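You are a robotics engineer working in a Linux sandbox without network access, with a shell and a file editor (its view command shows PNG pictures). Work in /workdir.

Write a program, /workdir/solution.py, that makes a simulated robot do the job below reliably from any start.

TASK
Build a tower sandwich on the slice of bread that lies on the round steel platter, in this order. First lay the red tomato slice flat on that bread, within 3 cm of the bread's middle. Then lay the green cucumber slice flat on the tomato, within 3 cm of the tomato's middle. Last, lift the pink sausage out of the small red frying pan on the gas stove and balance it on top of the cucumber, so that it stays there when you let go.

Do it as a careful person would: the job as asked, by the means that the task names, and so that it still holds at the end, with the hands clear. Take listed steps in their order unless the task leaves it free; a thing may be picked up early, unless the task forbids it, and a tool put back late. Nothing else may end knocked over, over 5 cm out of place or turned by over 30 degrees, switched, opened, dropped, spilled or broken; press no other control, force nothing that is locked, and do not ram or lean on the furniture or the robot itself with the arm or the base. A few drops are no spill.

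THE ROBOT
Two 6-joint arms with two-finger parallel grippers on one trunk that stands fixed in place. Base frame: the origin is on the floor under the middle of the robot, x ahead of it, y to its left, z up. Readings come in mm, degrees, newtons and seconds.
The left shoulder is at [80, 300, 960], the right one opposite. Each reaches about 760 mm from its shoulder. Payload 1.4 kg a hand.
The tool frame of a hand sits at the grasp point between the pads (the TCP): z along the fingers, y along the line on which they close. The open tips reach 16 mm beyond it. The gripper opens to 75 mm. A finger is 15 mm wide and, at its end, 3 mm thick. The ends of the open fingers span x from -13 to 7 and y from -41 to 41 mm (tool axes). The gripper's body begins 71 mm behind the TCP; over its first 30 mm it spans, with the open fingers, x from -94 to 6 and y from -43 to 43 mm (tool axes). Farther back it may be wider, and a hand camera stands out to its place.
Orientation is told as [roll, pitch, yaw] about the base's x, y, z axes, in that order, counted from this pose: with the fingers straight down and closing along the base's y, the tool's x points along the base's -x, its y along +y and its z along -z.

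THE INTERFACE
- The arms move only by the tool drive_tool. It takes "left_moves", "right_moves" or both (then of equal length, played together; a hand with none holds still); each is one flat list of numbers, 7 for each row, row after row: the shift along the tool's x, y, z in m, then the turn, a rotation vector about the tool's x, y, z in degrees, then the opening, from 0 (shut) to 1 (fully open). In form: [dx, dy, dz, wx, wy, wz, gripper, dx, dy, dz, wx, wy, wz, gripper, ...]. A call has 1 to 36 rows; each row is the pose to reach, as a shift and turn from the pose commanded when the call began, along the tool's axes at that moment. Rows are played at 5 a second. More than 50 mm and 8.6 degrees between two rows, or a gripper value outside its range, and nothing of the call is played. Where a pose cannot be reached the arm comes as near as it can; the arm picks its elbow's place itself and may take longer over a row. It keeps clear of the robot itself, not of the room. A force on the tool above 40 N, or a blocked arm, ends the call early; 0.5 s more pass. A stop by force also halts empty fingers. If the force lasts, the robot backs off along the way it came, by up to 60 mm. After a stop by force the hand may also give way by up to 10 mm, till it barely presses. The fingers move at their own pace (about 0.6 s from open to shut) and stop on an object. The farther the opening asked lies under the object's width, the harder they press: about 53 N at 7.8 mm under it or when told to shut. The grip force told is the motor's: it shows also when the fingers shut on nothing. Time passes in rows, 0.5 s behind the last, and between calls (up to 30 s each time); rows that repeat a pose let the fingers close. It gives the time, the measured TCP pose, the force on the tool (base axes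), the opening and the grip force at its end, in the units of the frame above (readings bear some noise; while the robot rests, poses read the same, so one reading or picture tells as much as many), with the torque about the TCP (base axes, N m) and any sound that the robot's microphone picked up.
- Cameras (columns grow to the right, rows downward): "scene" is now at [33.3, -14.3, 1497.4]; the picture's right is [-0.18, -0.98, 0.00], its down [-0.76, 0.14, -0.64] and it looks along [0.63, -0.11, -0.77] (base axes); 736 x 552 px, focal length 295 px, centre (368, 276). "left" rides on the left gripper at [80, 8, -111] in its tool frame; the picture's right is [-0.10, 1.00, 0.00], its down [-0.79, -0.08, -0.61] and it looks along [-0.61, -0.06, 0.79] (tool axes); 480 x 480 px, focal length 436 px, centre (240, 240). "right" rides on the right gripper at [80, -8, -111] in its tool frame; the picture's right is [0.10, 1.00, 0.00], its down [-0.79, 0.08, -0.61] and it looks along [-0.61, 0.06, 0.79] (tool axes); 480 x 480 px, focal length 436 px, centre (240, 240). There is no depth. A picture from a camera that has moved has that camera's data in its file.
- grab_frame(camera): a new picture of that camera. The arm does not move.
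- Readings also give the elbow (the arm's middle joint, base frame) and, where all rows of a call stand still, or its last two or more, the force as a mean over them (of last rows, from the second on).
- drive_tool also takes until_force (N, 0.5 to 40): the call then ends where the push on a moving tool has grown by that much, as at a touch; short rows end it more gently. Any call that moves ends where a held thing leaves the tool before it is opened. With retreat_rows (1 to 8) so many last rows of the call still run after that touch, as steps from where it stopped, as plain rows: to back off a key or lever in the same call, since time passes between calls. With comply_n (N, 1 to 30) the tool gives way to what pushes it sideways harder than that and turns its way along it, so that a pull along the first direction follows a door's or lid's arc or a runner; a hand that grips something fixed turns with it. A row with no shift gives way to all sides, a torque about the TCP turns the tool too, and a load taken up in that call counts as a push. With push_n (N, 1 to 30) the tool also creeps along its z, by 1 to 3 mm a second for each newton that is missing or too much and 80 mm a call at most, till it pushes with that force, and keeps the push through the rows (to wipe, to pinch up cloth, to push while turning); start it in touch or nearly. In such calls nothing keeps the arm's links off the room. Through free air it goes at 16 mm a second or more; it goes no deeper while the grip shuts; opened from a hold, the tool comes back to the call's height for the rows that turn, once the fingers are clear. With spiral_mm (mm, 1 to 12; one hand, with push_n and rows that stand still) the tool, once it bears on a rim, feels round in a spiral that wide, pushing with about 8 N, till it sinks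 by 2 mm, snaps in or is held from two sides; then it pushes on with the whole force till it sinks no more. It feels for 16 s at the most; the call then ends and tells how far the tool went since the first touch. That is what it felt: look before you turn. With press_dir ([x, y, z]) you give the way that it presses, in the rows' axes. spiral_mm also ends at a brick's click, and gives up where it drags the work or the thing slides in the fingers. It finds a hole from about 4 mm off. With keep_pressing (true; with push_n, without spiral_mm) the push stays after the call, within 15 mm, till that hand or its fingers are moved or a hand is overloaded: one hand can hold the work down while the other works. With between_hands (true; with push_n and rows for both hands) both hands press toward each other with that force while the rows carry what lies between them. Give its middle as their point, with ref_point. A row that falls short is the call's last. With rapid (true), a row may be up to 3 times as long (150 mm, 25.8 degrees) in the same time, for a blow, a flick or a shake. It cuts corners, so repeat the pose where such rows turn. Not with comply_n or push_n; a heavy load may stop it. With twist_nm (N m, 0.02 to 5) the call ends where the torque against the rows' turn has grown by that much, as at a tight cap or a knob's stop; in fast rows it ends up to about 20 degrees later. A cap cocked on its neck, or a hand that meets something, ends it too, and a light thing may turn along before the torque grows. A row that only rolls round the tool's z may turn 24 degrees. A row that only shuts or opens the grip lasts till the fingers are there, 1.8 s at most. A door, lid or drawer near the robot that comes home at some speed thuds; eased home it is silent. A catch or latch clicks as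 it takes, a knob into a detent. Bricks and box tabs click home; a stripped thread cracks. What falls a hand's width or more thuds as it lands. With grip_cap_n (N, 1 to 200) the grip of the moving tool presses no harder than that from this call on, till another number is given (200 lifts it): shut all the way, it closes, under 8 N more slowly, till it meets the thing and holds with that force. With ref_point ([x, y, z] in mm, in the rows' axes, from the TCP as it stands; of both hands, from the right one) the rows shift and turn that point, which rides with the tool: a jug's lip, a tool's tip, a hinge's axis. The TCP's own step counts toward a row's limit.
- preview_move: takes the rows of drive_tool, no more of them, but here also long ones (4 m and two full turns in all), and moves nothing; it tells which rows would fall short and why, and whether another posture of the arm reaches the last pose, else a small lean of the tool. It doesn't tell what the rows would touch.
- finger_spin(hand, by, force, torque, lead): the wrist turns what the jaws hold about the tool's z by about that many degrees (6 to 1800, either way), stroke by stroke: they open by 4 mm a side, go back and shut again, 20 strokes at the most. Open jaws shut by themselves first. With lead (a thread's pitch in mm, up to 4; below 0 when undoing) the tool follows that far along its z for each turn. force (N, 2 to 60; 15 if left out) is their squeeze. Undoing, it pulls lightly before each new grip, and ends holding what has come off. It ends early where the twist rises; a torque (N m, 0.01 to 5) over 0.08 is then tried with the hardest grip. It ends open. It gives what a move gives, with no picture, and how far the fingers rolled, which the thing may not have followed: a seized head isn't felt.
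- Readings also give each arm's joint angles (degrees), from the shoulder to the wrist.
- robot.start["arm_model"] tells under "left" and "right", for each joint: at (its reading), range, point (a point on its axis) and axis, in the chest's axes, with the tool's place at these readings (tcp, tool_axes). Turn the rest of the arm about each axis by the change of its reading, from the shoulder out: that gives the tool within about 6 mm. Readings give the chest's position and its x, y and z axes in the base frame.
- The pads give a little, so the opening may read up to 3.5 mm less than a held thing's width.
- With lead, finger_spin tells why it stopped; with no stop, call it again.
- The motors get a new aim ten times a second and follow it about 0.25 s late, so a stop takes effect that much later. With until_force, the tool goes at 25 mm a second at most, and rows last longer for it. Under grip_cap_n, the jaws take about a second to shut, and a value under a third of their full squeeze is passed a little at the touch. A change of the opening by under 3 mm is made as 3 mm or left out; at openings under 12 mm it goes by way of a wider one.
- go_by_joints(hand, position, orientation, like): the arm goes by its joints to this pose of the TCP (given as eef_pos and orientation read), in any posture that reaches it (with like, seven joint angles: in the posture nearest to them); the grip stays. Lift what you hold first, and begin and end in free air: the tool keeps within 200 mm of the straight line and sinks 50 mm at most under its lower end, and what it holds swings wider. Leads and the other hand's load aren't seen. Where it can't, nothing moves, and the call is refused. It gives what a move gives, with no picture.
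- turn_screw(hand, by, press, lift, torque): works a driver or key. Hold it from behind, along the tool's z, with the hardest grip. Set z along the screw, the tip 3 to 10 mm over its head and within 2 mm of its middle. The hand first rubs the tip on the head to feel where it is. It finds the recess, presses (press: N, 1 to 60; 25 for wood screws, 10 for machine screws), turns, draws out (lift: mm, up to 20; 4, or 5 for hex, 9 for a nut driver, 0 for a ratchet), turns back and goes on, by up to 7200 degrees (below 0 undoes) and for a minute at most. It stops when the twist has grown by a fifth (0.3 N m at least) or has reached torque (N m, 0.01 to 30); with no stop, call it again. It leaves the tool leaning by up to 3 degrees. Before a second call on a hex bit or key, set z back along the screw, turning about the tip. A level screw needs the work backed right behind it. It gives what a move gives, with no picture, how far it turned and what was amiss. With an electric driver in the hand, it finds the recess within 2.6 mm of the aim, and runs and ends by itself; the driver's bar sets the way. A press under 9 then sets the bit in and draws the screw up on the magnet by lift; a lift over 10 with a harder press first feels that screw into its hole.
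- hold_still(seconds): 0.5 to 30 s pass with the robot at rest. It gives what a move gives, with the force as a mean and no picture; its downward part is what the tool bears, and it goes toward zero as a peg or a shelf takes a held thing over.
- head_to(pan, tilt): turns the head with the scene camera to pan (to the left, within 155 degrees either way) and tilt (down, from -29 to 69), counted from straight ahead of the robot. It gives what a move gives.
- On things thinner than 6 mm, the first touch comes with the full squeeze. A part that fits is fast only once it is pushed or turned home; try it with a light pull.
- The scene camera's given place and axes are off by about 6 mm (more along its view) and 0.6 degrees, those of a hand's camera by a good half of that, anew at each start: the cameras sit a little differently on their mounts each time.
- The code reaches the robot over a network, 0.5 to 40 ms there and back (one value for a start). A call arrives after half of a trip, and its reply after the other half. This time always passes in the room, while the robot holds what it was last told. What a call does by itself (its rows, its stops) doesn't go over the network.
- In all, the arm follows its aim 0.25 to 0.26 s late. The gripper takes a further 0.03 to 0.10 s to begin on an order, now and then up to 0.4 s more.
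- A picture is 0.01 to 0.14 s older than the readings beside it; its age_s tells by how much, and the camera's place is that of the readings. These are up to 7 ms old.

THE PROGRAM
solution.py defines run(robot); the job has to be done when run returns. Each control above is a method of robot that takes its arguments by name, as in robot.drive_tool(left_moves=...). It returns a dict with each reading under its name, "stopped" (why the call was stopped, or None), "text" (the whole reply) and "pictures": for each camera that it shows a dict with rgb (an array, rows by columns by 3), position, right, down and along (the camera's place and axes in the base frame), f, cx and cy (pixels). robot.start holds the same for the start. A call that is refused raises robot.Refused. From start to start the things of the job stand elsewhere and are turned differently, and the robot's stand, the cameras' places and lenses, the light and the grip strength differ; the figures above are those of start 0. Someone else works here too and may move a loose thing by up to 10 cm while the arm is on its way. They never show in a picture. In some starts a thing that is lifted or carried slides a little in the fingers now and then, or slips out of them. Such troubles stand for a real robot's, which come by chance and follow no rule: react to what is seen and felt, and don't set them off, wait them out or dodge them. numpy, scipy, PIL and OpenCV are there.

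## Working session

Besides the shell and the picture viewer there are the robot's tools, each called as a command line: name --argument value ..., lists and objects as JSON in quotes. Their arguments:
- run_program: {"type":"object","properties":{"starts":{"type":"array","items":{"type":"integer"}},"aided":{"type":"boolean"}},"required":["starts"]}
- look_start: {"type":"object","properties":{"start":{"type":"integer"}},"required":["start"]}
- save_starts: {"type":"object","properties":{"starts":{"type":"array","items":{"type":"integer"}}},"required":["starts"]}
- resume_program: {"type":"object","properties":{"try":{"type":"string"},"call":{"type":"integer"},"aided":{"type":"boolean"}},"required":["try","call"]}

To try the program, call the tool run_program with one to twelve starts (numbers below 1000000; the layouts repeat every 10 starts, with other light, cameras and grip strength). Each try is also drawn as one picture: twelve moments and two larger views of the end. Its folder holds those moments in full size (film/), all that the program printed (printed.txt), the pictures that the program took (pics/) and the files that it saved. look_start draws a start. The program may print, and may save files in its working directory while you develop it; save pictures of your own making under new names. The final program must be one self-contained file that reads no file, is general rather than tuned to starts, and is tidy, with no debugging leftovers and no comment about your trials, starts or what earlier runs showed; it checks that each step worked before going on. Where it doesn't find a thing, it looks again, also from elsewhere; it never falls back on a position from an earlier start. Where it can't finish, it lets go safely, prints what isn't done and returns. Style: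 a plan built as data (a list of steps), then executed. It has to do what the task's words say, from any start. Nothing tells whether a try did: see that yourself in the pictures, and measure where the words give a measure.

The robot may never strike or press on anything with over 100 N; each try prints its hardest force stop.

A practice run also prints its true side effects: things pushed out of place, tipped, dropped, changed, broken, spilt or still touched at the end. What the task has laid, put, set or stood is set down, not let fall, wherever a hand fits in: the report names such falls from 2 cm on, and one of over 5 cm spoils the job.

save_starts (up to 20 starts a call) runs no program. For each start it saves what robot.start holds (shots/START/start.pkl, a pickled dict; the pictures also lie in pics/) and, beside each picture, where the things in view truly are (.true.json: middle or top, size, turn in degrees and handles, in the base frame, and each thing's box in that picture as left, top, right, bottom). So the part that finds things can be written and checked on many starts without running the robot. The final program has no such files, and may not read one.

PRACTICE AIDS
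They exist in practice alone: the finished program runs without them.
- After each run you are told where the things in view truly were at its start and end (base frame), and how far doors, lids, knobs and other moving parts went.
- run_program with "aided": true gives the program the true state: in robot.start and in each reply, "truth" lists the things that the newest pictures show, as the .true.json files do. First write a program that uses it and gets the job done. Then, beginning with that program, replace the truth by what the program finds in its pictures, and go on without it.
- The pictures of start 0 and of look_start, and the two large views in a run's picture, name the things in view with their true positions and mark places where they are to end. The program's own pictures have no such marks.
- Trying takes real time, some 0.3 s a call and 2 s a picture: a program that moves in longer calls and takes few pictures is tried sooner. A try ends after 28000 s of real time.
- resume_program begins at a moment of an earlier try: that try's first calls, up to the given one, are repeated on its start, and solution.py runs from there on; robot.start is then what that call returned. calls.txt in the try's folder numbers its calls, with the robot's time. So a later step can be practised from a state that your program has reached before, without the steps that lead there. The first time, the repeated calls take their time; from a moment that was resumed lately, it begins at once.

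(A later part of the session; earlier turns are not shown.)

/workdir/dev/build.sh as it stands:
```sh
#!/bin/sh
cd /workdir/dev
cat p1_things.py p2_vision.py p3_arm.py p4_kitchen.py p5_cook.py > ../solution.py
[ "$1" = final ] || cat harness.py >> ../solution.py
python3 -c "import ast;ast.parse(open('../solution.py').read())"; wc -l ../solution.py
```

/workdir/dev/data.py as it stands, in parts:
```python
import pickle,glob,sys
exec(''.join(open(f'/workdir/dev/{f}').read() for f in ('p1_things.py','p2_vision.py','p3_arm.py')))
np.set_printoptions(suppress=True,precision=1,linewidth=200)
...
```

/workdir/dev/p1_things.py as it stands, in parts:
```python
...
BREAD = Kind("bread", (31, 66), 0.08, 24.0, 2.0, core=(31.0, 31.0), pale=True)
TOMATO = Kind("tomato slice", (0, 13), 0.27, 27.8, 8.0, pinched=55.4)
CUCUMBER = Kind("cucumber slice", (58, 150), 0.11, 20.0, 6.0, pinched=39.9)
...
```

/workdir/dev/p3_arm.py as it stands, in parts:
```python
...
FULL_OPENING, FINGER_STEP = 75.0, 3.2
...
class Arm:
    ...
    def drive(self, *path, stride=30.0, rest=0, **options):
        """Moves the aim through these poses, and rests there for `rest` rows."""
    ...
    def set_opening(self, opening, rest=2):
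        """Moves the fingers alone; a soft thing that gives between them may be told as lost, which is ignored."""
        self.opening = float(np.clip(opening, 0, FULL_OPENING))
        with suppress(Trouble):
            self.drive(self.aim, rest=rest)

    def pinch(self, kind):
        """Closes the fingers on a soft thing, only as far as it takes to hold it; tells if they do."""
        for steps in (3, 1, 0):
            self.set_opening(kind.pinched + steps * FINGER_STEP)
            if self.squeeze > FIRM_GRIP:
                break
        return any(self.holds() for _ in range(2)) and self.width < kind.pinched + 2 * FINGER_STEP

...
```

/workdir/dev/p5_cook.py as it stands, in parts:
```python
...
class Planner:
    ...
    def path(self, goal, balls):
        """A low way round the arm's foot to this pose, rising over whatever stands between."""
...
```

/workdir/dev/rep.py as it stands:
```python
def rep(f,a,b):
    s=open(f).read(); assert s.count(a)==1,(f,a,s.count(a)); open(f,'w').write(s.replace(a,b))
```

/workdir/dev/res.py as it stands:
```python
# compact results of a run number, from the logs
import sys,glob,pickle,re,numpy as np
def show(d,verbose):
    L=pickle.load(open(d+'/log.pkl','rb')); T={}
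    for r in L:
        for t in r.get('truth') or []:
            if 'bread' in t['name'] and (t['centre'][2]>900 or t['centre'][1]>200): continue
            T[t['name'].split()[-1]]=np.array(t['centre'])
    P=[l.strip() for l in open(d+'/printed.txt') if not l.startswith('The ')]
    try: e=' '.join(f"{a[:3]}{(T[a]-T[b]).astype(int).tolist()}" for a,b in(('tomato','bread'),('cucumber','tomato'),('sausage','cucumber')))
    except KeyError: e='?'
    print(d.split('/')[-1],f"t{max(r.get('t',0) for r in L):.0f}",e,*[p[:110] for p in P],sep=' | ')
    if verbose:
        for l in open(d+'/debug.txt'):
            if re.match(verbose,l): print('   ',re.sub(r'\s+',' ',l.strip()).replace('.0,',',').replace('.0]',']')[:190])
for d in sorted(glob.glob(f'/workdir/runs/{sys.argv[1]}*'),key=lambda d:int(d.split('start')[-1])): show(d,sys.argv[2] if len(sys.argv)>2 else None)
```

```bash
cd /workdir/dev; cat > /tmp/ed5.py <<'E'
import sys; sys.path.insert(0,'/workdir/dev')
from rep import rep
p1,p2,p3,p4,p5=['/workdir/dev/'+f for f in ('p1_things.py','p2_vision.py','p3_arm.py','p4_kitchen.py','p5_cook.py')]
rep(p1,'pinched=55.4','pinched=50.8')
rep(p3,'for steps in (3, 1, 0):','for steps in (3, 2, 1, 0):')
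rep(p3,'''        """Moves the fingers alone; a soft thing that gives between them may be told as lost, which is ignored."""
        self.opening = float(np.clip(opening, 0, FULL_OPENING))
        with suppress(Trouble):
            self.drive(self.aim, rest=rest)
''','''        """Moves the fingers alone. A soft thing that gives between them may stop the call; it is then repeated."""
        aim, self.opening = self.aim, float(np.clip(opening, 0, FULL_OPENING))
        for _ in range(2):
            with suppress(Trouble):
                return self.drive(aim, rest=rest)
''')
E
python3 /tmp/ed5.py; ./build.sh
```

```text
1263 ../solution.py
```

run_program --starts '[114,115,118,120,122,127]' --aided true

```text
start 114: the program ran to its end; ended at 202 s after 157 calls; force stops 0; side effects: none; picture: runs/026_start114/film.png
truly, at the start (base frame, mm): slice of tomato middle [491.0, -456.0, 804.0], turned -46.0 degrees; slice of bread middle [468.0, 23.0, 824.0]; slice of cucumber middle [420.0, -170.0, 817.0], turned 180.0 degrees; sausage middle [738.0, -298.0, 903.0]; jug lid middle [452.0, -630.0, 980.0], turned 180.0 degrees; steel platter middle [468.0, 25.0, 825.0], turned 180.0 degrees; drink jug middle [452.0, -630.0, 883.0], turned 180.0 degrees; chopping board middle [463.0, -38.0, 807.0], turned 180.0 degrees; drip tray middle [629.0, 96.0, 915.0], turned 180.0 degrees; right press dial middle [611.0, -65.0, 864.0], turned to 0.0 degrees (shut 0.0, open 240.0); stove knob middle [604.0, -525.0, 846.0], turned to 0.0 degrees (shut 0.0, open 150.0); griddle dial middle [553.0, -745.0, 925.0], turned to 0.0 degrees (shut 0.0, open 240.0); cartridge lever middle [605.0, -457.0, 828.0], slid to 30.0 (shut 0.0, open 30.0);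 steel dish middle [457.0, -805.0, 825.0], turned -160.0 degrees; steel dish middle [458.0, -805.0, 816.0], turned 180.0 degrees; milk pan middle [585.0, -710.0, 1077.0], turned -176.0 degrees
truly, at the end (base frame, mm): slice of tomato middle [468.0, 26.0, 834.0], turned 13.0 degrees; slice of bread middle [468.0, 23.0, 824.0]; slice of cucumber middle [463.0, 23.0, 841.0], turned -165.0 degrees; sausage middle [462.0, 23.0, 855.0]; steel platter middle [468.0, 25.0, 825.0], turned 180.0 degrees; left press dial middle [611.0, 200.0, 864.0], turned to 0.0 degrees (shut 0.0, open 240.0); drip tray middle [629.0, 96.0, 915.0], turned 180.0 degrees; chopping board middle [463.0, -38.0, 807.0], turned 180.0 degrees; slice of bread middle [719.0, 163.0, 979.0]; slice of bread middle [720.0, 163.0, 966.0]; slice of bread middle [719.0, 164.0, 991.0]; slice of bread middle [718.0, 163.0, 1004.0]; right press dial middle [611.0, -65.0, 864.0], turned to 0.0 degrees (shut 0.0, open 240.0); jug lid middle [452.0, -630.0, 980.0], turned 180.0 degrees; drink jug middle [452.0, -630.0, 883.0], turned 180.0 degrees; left press lid middle [817.0, 216.0, 1051.0], turned to 17.5 degrees (shut 0.0, open 42.0)
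truly, parts that move: right press dial turns from 0 (shut) to 240 (open) degrees: 0 at the start, 0 to 0 on the way, 0 at the end; stove knob turns from 0 (shut) to 150 (open) degrees: 0 at the start, 0 to 0 on the way, 0 at the end; griddle dial turns from 0 (shut) to 240 (open) degrees: 0 at the start, 0 to 0 on the way, 0 at the end; cartridge lever slides from 0 (shut) to 30 (open) mm: 30 at the start, 30 to 30 on the way, 30 at the end; left press dial turns from 0 (shut) to 240 (open) degrees: 0 at the start, 0 to 0 on the way, 0 at the end; left press lid turns from 0 (shut) to 42 (open) degrees: 17.5 at the start, 17.5 to 17.5 on the way, 17.5 at the end; cartridge cover turns from 0 (shut) to 92 (open) degrees: -0 at the start, -0 to -0 on the way, -0 at the end; right press lid turns from 0 (shut) to 42 (open) degrees: 20.5 at the start, 20.5 to 20.5 on the way, 20.5 at the end
The tomato slice lies on the bread.
The cucumber slice lies on the tomato slice.
The sausage lies on the cucumber slice.

start 115: the program ran to its end; ended at 200 s after 158 calls; force stops 0; side effects: none; picture: runs/026_start115/film.png
truly, at the start (base frame, mm): slice of tomato middle [412.0, -505.0, 804.0], turned -79.0 degrees; slice of bread middle [468.0, -27.0, 824.0]; slice of cucumber middle [420.0, -220.0, 817.0], turned 180.0 degrees; sausage middle [738.0, -348.0, 903.0]; jug lid middle [452.0, -680.0, 980.0], turned 180.0 degrees; drink jug middle [452.0, -680.0, 883.0], turned 180.0 degrees; left press dial middle [611.0, 150.0, 864.0], turned to 0.0 degrees (shut 0.0, open 240.0); steel platter middle [468.0, -25.0, 825.0], turned 180.0 degrees; drip tray middle [629.0, 46.0, 915.0], turned 180.0 degrees; stove knob middle [604.0, -575.0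, 846.0], turned to 0.0 degrees (shut 0.0, open 150.0); cartridge lever middle [605.0, -507.0, 828.0], slid to 30.0 (shut 0.0, open 30.0)
truly, at the end (base frame, mm): slice of tomato middle [468.0, -27.0, 834.0], turned -27.0 degrees; slice of bread middle [468.0, -27.0, 824.0]; slice of cucumber middle [468.0, -25.0, 841.0], turned -159.0 degrees; sausage middle [470.0, -27.0, 855.0]; steel platter middle [468.0, -25.0, 825.0], turned 180.0 degrees; left press dial middle [611.0, 150.0, 864.0], turned to 0.0 degrees (shut 0.0, open 240.0); drip tray middle [629.0, 46.0, 915.0], turned 180.0 degrees; chopping board middle [463.0, -88.0, 807.0], turned 180.0 degrees; right press dial middle [611.0, -115.0, 864.0], turned to 0.0 degrees (shut 0.0, open 240.0); slice of bread middle [719.0, 113.0, 979.0]; slice of bread middle [719.0, 113.0, 966.0]; slice of bread middle [719.0, 114.0, 991.0]; slice of bread middle [718.0, 113.0, 1004.0]; jug lid middle [452.0, -680.0, 980.0], turned 180.0 degrees; drink jug middle [452.0, -680.0, 883.0], turned 180.0 degrees; left press lid middle [817.0, 166.0, 1051.0], turned to 17.5 degrees (shut 0.0, open 42.0)
truly, parts that move: left press dial turns from 0 (shut) to 240 (open) degrees: 0 at the start, 0 to 0 on the way, 0 at the end; stove knob turns from 0 (shut) to 150 (open) degrees: 0 at the start, 0 to 0 on the way, 0 at the end; cartridge lever slides from 0 (shut) to 30 (open) mm: 30 at the start, 30 to 30 on the way, 30 at the end; right press dial turns from 0 (shut) to 240 (open) degrees: 0 at the start, 0 to 0 on the way, 0 at the end; left press lid turns from 0 (shut) to 42 (open) degrees: 17.5 at the start, 17.5 to 17.5 on the way, 17.5 at the end; right press lid turns from 0 (shut) to 42 (open) degrees: 20.5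 at the start, 20.5 to 20.5 on the way, 20.5 at the end; cartridge cover turns from 0 (shut) to 92 (open) degrees: -0 at the start, -0 to -0 on the way, -0 at the end
The tomato slice lies on the bread.
The cucumber slice lies on the tomato slice.
The sausage lies on the cucumber slice.

start 118: the program ran to its end; ended at 194 s after 155 calls; force stops 0; side effects: none; picture: runs/026_start118/film.png
truly, at the start (base frame, mm): slice of tomato middle [224.0, -364.0, 804.0], turned 73.0 degrees; slice of bread middle [318.0, 23.0, 824.0]; slice of cucumber middle [270.0, -170.0, 817.0], turned 180.0 degrees; sausage middle [588.0, -298.0, 903.0]; steel platter middle [318.0, 25.0, 825.0], turned 180.0 degrees; drip tray middle [479.0, 96.0, 915.0], turned 180.0 degrees; chopping board middle [313.0, -38.0, 807.0], turned 180.0 degrees; red frying pan middle [501.0, -270.0, 920.0], turned 174.0 degrees; right press dial middle [461.0, -65.0, 864.0], turned to 0.0 degrees (shut 0.0, open 240.0); stove knob middle [454.0, -525.0, 846.0], turned to 0.0 degrees (shut 0.0, open 150.0); gas stove middle [601.0, -379.0, 844.0], turned 180.0 degrees; drink jug middle [302.0, -630.0, 883.0], turned 180.0 degrees; cartridge cover middle [600.0, -521.0, 883.0], turned to -0.0 degrees (shut 0.0, open 92.0); right press lid middle [670.0, -28.0, 1058.0], turned to 20.5 degrees (shut 0.0, open 42.0); left press lid middle [667.0, 216.0, 1051.0], turned to 17.5 degrees (shut 0.0, open 42.0)
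truly, at the end (base frame, mm): slice of tomato middle [317.0, 25.0, 834.0], turned 109.0 degrees; slice of bread middle [318.0, 24.0, 824.0]; slice of cucumber middle [318.0, 25.0, 841.0], turned -166.0 degrees; sausage middle [317.0, 24.0, 854.0]; steel platter middle [318.0, 25.0, 825.0], turned 180.0 degrees; left press dial middle [461.0, 200.0, 864.0], turned to 0.0 degrees (shut 0.0, open 240.0); drip tray middle [479.0, 96.0, 915.0], turned 180.0 degrees; chopping board middle [313.0, -38.0, 807.0], turned 180.0 degrees; jug lid middle [302.0, -630.0, 980.0], turned 180.0 degrees; drink jug middle [302.0, -630.0, 883.0], turned 180.0 degrees; slice of bread middle [570.0, 163.0, 966.0]; slice of bread middle [569.0, 163.0, 979.0]; slice of bread middle [569.0, 164.0, 991.0]; slice of bread middle [568.0, 163.0, 1004.0]; right press dial middle [461.0, -65.0, 864.0], turned to 0.0 degrees (shut 0.0, open 240.0); griddle dial middle [403.0, -745.0, 925.0], turned to 0.0 degrees (shut 0.0, open 240.0)
truly, parts that move: right press dial turns from 0 (shut) to 240 (open) degrees: 0 at the start, 0 to 0 on the way, 0 at the end; stove knob turns from 0 (shut) to 150 (open) degrees: 0 at the start, 0 to 0 on the way, 0 at the end; cartridge cover turns from 0 (shut) to 92 (open) degrees: -0 at the start, -0 to -0 on the way, -0 at the end; right press lid turns from 0 (shut) to 42 (open) degrees: 20.5 at the start, 20.5 to 20.5 on the way, 20.5 at the end; left press lid turns from 0 (shut) to 42 (open) degrees: 17.5 at the start, 17.5 to 17.5 on the way, 17.5 at the end; right counter drawer slides from 0 (shut) to 380 (open) mm: 0 at the start, 0 to 0 on the way, 0 at the end; griddle dial turns from 0 (shut) to 240 (open) degrees: 0 at the start, 0 to 0 on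 the way, 0 at the end; cartridge lever slides from 0 (shut) to 30 (open) mm: 30 at the start, 30 to 30 on the way, 30 at the end
The tomato slice lies on the bread.
The cucumber slice lies on the tomato slice.
The sausage lies on the cucumber slice.

start 120: the program ran to its end; ended at 203 s after 154 calls; force stops 0; side effects: none; picture: runs/026_start120/film.png
truly, at the start (base frame, mm): slice of tomato middle [410.0, -439.0, 804.0], turned 165.0 degrees; slice of bread middle [468.0, -27.0, 824.0]; slice of cucumber middle [420.0, -220.0, 817.0], turned 180.0 degrees; sausage middle [738.0, -348.0, 903.0]; steel platter middle [468.0, -25.0, 825.0], turned 180.0 degrees; jug lid middle [452.0, -680.0, 980.0], turned 180.0 degrees; chopping board middle [463.0, -88.0, 807.0], turned 180.0 degrees; drink jug middle [452.0, -680.0, 883.0], turned 180.0 degrees; drip tray middle [629.0, 46.0, 915.0], turned 180.0 degrees; left press dial middle [611.0, 150.0, 864.0], turned to 0.0 degrees (shut 0.0, open 240.0); right press dial middle [611.0, -115.0, 864.0], turned to 0.0 degrees (shut 0.0, open 240.0); stove knob middle [604.0, -575.0, 846.0], turned to 0.0 degrees (shut 0.0, open 150.0); cartridge lever middle [605.0, -507.0, 828.0], slid to 30.0 (shut 0.0, open 30.0); griddle dial middle [553.0, -795.0, 925.0], turned to 0.0 degrees (shut 0.0, open 240.0)
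truly, at the end (base frame, mm): slice of tomato middle [468.0, -26.0, 834.0], turned -136.0 degrees; slice of bread middle [468.0, -26.0, 824.0]; slice of cucumber middle [465.0, -26.0, 841.0], turned -167.0 degrees; sausage middle [465.0, -27.0, 854.0]; steel platter middle [468.0, -25.0, 825.0], turned 180.0 degrees; left press dial middle [611.0, 150.0, 864.0], turned to 0.0 degrees (shut 0.0, open 240.0); drip tray middle [629.0, 46.0, 915.0], turned 180.0 degrees; chopping board middle [463.0, -88.0, 807.0], turned 180.0 degrees; slice of bread middle [719.0, 113.0, 979.0]; slice of bread middle [719.0, 113.0, 966.0]; slice of bread middle [719.0, 114.0, 991.0]; slice of bread middle [718.0, 113.0, 1004.0]; right press dial middle [611.0, -115.0, 864.0], turned to 0.0 degrees (shut 0.0, open 240.0); jug lid middle [452.0, -680.0, 980.0], turned 180.0 degrees; left press lid middle [817.0, 166.0, 1051.0], turned to 17.5 degrees (shut 0.0, open 42.0); drink jug middle [452.0, -680.0, 883.0], turned 180.0 degrees
truly, parts that move: left press dial turns from 0 (shut) to 240 (open) degrees: 0 at the start, 0 to 0 on the way, 0 at the end; right press dial turns from 0 (shut) to 240 (open) degrees: 0 at the start, 0 to 0 on the way, 0 at the end; stove knob turns from 0 (shut) to 150 (open) degrees: 0 at the start, 0 to 0 on the way, 0 at the end; cartridge lever slides from 0 (shut) to 30 (open) mm: 30 at the start, 30 to 30 on the way, 30 at the end; griddle dial turns from 0 (shut) to 240 (open) degrees: 0 at the start, 0 to 0 on the way, 0 at the end; left press lid turns from 0 (shut) to 42 (open) degrees: 17.5 at the start, 17.5 to 17.5 on the way, 17.5 at the end; right press lid turns from 0 (shut) to 42 (open) degrees: 20.5 at the start, 20.5 to 20.5 on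 the way, 20.5 at the end; cartridge cover turns from 0 (shut) to 92 (open) degrees: -0 at the start, -0 to -0 on the way, -0 at the end
The tomato slice lies on the bread.
The cucumber slice lies on the tomato slice.
The sausage lies on the cucumber slice.

start 122: the program ran to its end; ended at 200 s after 163 calls; force stops 0; side effects: none; picture: runs/026_start122/film.png
truly, at the start (base frame, mm): slice of tomato middle [363.0, -488.0, 804.0], turned 42.0 degrees; slice of bread middle [368.0, -27.0, 824.0]; slice of cucumber middle [320.0, -220.0, 817.0], turned 180.0 degrees; sausage middle [638.0, -348.0, 903.0]; steel platter middle [368.0, -25.0, 825.0], turned 180.0 degrees; chopping board middle [363.0, -88.0, 807.0], turned 180.0 degrees; drip tray middle [529.0, 46.0, 915.0], turned 180.0 degrees; right press dial middle [511.0, -115.0, 864.0], turned to 0.0 degrees (shut 0.0, open 240.0); left press dial middle [511.0, 150.0, 864.0], turned to 0.0 degrees (shut 0.0, open 240.0); red frying pan middle [551.0, -320.0, 920.0], turned 174.0 degrees; cartridge lever middle [505.0, -507.0, 828.0], slid to 30.0 (shut 0.0, open 30.0); gas stove middle [651.0, -429.0, 844.0], turned 180.0 degrees; stove knob middle [504.0, -575.0, 846.0], turned to 0.0 degrees (shut 0.0, open 150.0); right press lid middle [720.0, -78.0, 1058.0], turned to 20.5 degrees (shut 0.0, open 42.0)
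truly, at the end (base frame, mm): slice of tomato middle [368.0, -24.0, 834.0], turned 115.0 degrees; slice of bread middle [368.0, -27.0, 824.0]; slice of cucumber middle [364.0, -28.0, 841.0], turned -149.0 degrees; sausage middle [368.0, -24.0, 854.0]; steel platter middle [368.0, -25.0, 825.0], turned 180.0 degrees; left press dial middle [511.0, 150.0, 864.0], turned to 0.0 degrees (shut 0.0, open 240.0); drip tray middle [529.0, 46.0, 915.0], turned 180.0 degrees; chopping board middle [363.0, -88.0, 807.0], turned 180.0 degrees; right press dial middle [511.0, -115.0, 864.0], turned to 0.0 degrees (shut 0.0, open 240.0); slice of bread middle [619.0, 113.0, 966.0]; slice of bread middle [619.0, 113.0, 979.0]; slice of bread middle [619.0, 114.0, 991.0]; slice of bread middle [618.0, 113.0, 1004.0]; jug lid middle [352.0, -680.0, 980.0], turned 180.0 degrees; drink jug middle [352.0, -680.0, 883.0], turned 180.0 degrees; left press lid middle [717.0, 166.0, 1051.0], turned to 17.5 degrees (shut 0.0, open 42.0)
truly, parts that move: right press dial turns from 0 (shut) to 240 (open) degrees: 0 at the start, 0 to 0 on the way, 0 at the end; left press dial turns from 0 (shut) to 240 (open) degrees: 0 at the start, 0 to 0 on the way, 0 at the end; cartridge lever slides from 0 (shut) to 30 (open) mm: 30 at the start, 30 to 30 on the way, 30 at the end; stove knob turns from 0 (shut) to 150 (open) degrees: 0 at the start, 0 to 0 on the way, 0 at the end; right press lid turns from 0 (shut) to 42 (open) degrees: 20.5 at the start, 20.5 to 20.5 on the way, 20.5 at the end; right counter drawer slides from 0 (shut) to 380 (open) mm: 0 at the start, 0 to 0 on the way, 0 at the end; left press lid turns from 0 (shut) to 42 (open) degrees: 17.5 at the start, 17.5 to 17.5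 on the way, 17.5 at the end; cartridge cover turns from 0 (shut) to 92 (open) degrees: -0 at the start, -0 to -0 on the way, -0 at the end
The tomato slice lies on the bread.
The cucumber slice lies on the tomato slice.
The sausage lies on the cucumber slice.

start 127: the program ran to its end; ended at 198 s after 153 calls; force stops 0; side effects: none; picture: runs/026_start127/film.png
truly, at the start (base frame, mm): slice of tomato middle [473.0, -439.0, 804.0], turned 19.0 degrees; slice of bread middle [418.0, 23.0, 824.0]; slice of cucumber middle [370.0, -170.0, 817.0], turned 180.0 degrees; steel platter middle [418.0, 25.0, 825.0], turned 180.0 degrees; chopping board middle [413.0, -38.0, 807.0], turned 180.0 degrees; drip tray middle [579.0, 96.0, 915.0], turned 180.0 degrees; right press dial middle [561.0, -65.0, 864.0], turned to 0.0 degrees (shut 0.0, open 240.0); left press dial middle [561.0, 200.0, 864.0], turned to 0.0 degrees (shut 0.0, open 240.0); red frying pan middle [601.0, -270.0, 920.0], turned 174.0 degrees; slice of bread middle [668.0, 163.0, 1004.0]; cartridge lever middle [555.0, -457.0, 828.0], slid to 30.0 (shut 0.0, open 30.0)
truly, at the end (base frame, mm): slice of tomato middle [417.0, 25.0, 834.0], turned 69.0 degrees; slice of bread middle [418.0, 23.0, 824.0]; slice of cucumber middle [416.0, 24.0, 841.0], turned 179.0 degrees; sausage middle [410.0, 26.0, 855.0]; steel platter middle [418.0, 25.0, 825.0], turned 180.0 degrees; left press dial middle [561.0, 200.0, 864.0], turned to 0.0 degrees (shut 0.0, open 240.0); drip tray middle [579.0, 96.0, 915.0], turned 180.0 degrees; chopping board middle [413.0, -38.0, 807.0], turned 180.0 degrees; slice of bread middle [670.0, 163.0, 966.0]; slice of bread middle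 [669.0, 163.0, 979.0]; slice of bread middle [669.0, 164.0, 991.0]; slice of bread middle [668.0, 163.0, 1004.0]; right press dial middle [561.0, -65.0, 864.0], turned to 0.0 degrees (shut 0.0, open 240.0); jug lid middle [402.0, -630.0, 980.0], turned 180.0 degrees; drink jug middle [402.0, -630.0, 883.0], turned 180.0 degrees; left press lid middle [767.0, 216.0, 1051.0], turned to 17.5 degrees (shut 0.0, open 42.0)
truly, parts that move: right press dial turns from 0 (shut) to 240 (open) degrees: 0 at the start, 0 to 0 on the way, 0 at the end; left press dial turns from 0 (shut) to 240 (open) degrees: 0 at the start, 0 to 0 on the way, 0 at the end; cartridge lever slides from 0 (shut) to 30 (open) mm: 30 at the start, 30 to 30 on the way, 30 at the end; left press lid turns from 0 (shut) to 42 (open) degrees: 17.5 at the start, 17.5 to 17.5 on the way, 17.5 at the end; stove knob turns from 0 (shut) to 150 (open) degrees: 0 at the start, 0 to 0 on the way, 0 at the end; cartridge cover turns from 0 (shut) to 92 (open) degrees: -0 at the start, -0 to -0 on the way, -0 at the end; right press lid turns from 0 (shut) to 42 (open) degrees: 20.5 at the start, 20.5 to 20.5 on the way, 20.5 at the end
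The tomato slice lies on the bread.
The cucumber slice lies on the tomato slice.
The sausage lies on the cucumber slice.
```

```bash
cd /workdir/dev; python3 res.py 026 'PINCH' | sed 's/True//; s/moved.*//' | tr -d '\n' | sed 's/026_/\n/g' | sed -E 's/ +/ /g'; echo; python3 rel.py 026 | cut -c5-; ./build.sh final
```

```text
start114 | t202 | tom[0, 3, 10] cuc[-5, -3, 7] sau[-1, 0, 14] PINCH tom 50.7 3.0 PINCH cuc 40.2 2.8 PINCH sau 15.6 2.2 
start115 | t200 | tom[0, 0, 10] cuc[0, 2, 7] sau[2, -2, 14] PINCH tom 49.7 3.3 PINCH cuc 40.0 3.0 PINCH sau 14.7 2.5 
start118 | t194 | tom[-1, 1, 10] cuc[1, 0, 7] sau[-1, -1, 13] PINCH tom 50.7 1.8 PINCH cuc 40.3 3.0 PINCH sau 15.6 2.3 
start120 | t203 | tom[0, 0, 10] cuc[-3, 0, 7] sau[0, -1, 13] PINCH tom 50.0 2.9 PINCH cuc 39.2 4.7 PINCH sau 14.3 2.7 
start122 | t200 | tom[0, 3, 10] cuc[-4, -4, 7] sau[4, 4, 13] PINCH tom 50.7 3.1 PINCH cuc 40.5 3.6 PINCH sau 15.6 1.7 
start127 | t198 | tom[-1, 2, 10] cuc[-1, -1, 7] sau[-6, 2, 14] PINCH tom 49.9 2.9 PINCH cuc 39.0 7.0 PINCH sau 14.0 2.4 
start114 #150 ylt40,8,61 w15.3 g2.2 pit-3 top13 fwd8 tom(1,-1,-7) sau -4,2,5 > -6,2,0 > -6,1,0 > -6,1,0 > -6,1,0 | cuc -5,0,-1 -5,0,-1
start115 #149 ylt35,1,62 w14.6 g1.5 pit1 top14 fwd8 tom(-1,-2,-7) sau 0,0,3 > 1,-1,0 > 0,-3,0 > 0,-3,0 > 0,-3,0 | cuc 0,0,-1 0,0,-1
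start118 #148 ylt54,8,22 w15.6 g1.8 pit0 top13 fwd-3 tom(-1,1,-7) sau -1,3,10 > -1,3,1 > -1,1,0 > -1,0,0 > -1,0,0 | cuc 0,0,0 0,0,0
start120 #147 ylt34,8,58 w14.3 g2.3 pit-3 top14 fwd8 tom(1,-2,-7) sau -1,6,5 > -2,3,0 > -2,0,-1 > -2,-1,-1 > -2,-1,-1 | cuc -1,0,-1 -1,0,-1
start122 #156 ylt42,8,30 w15.6 g1.9 pit-5 top14 fwd9 tom(-1,0,-7) sau 1,4,8 > -2,3,-1 > -1,1,-1 > -1,0,-1 > -1,0,-1 | cuc -7,0,-1 -7,0,-1
start127 #146 ylt44,8,49 w14.0 g2.1 pit2 top13 fwd-3 tom(1,0,-7) sau -4,4,10 > -3,6,0 > -3,6,0 > -3,6,0 > -3,6,0 | cuc 0,0,-1 0,0,-1
1198 ../solution.py
```

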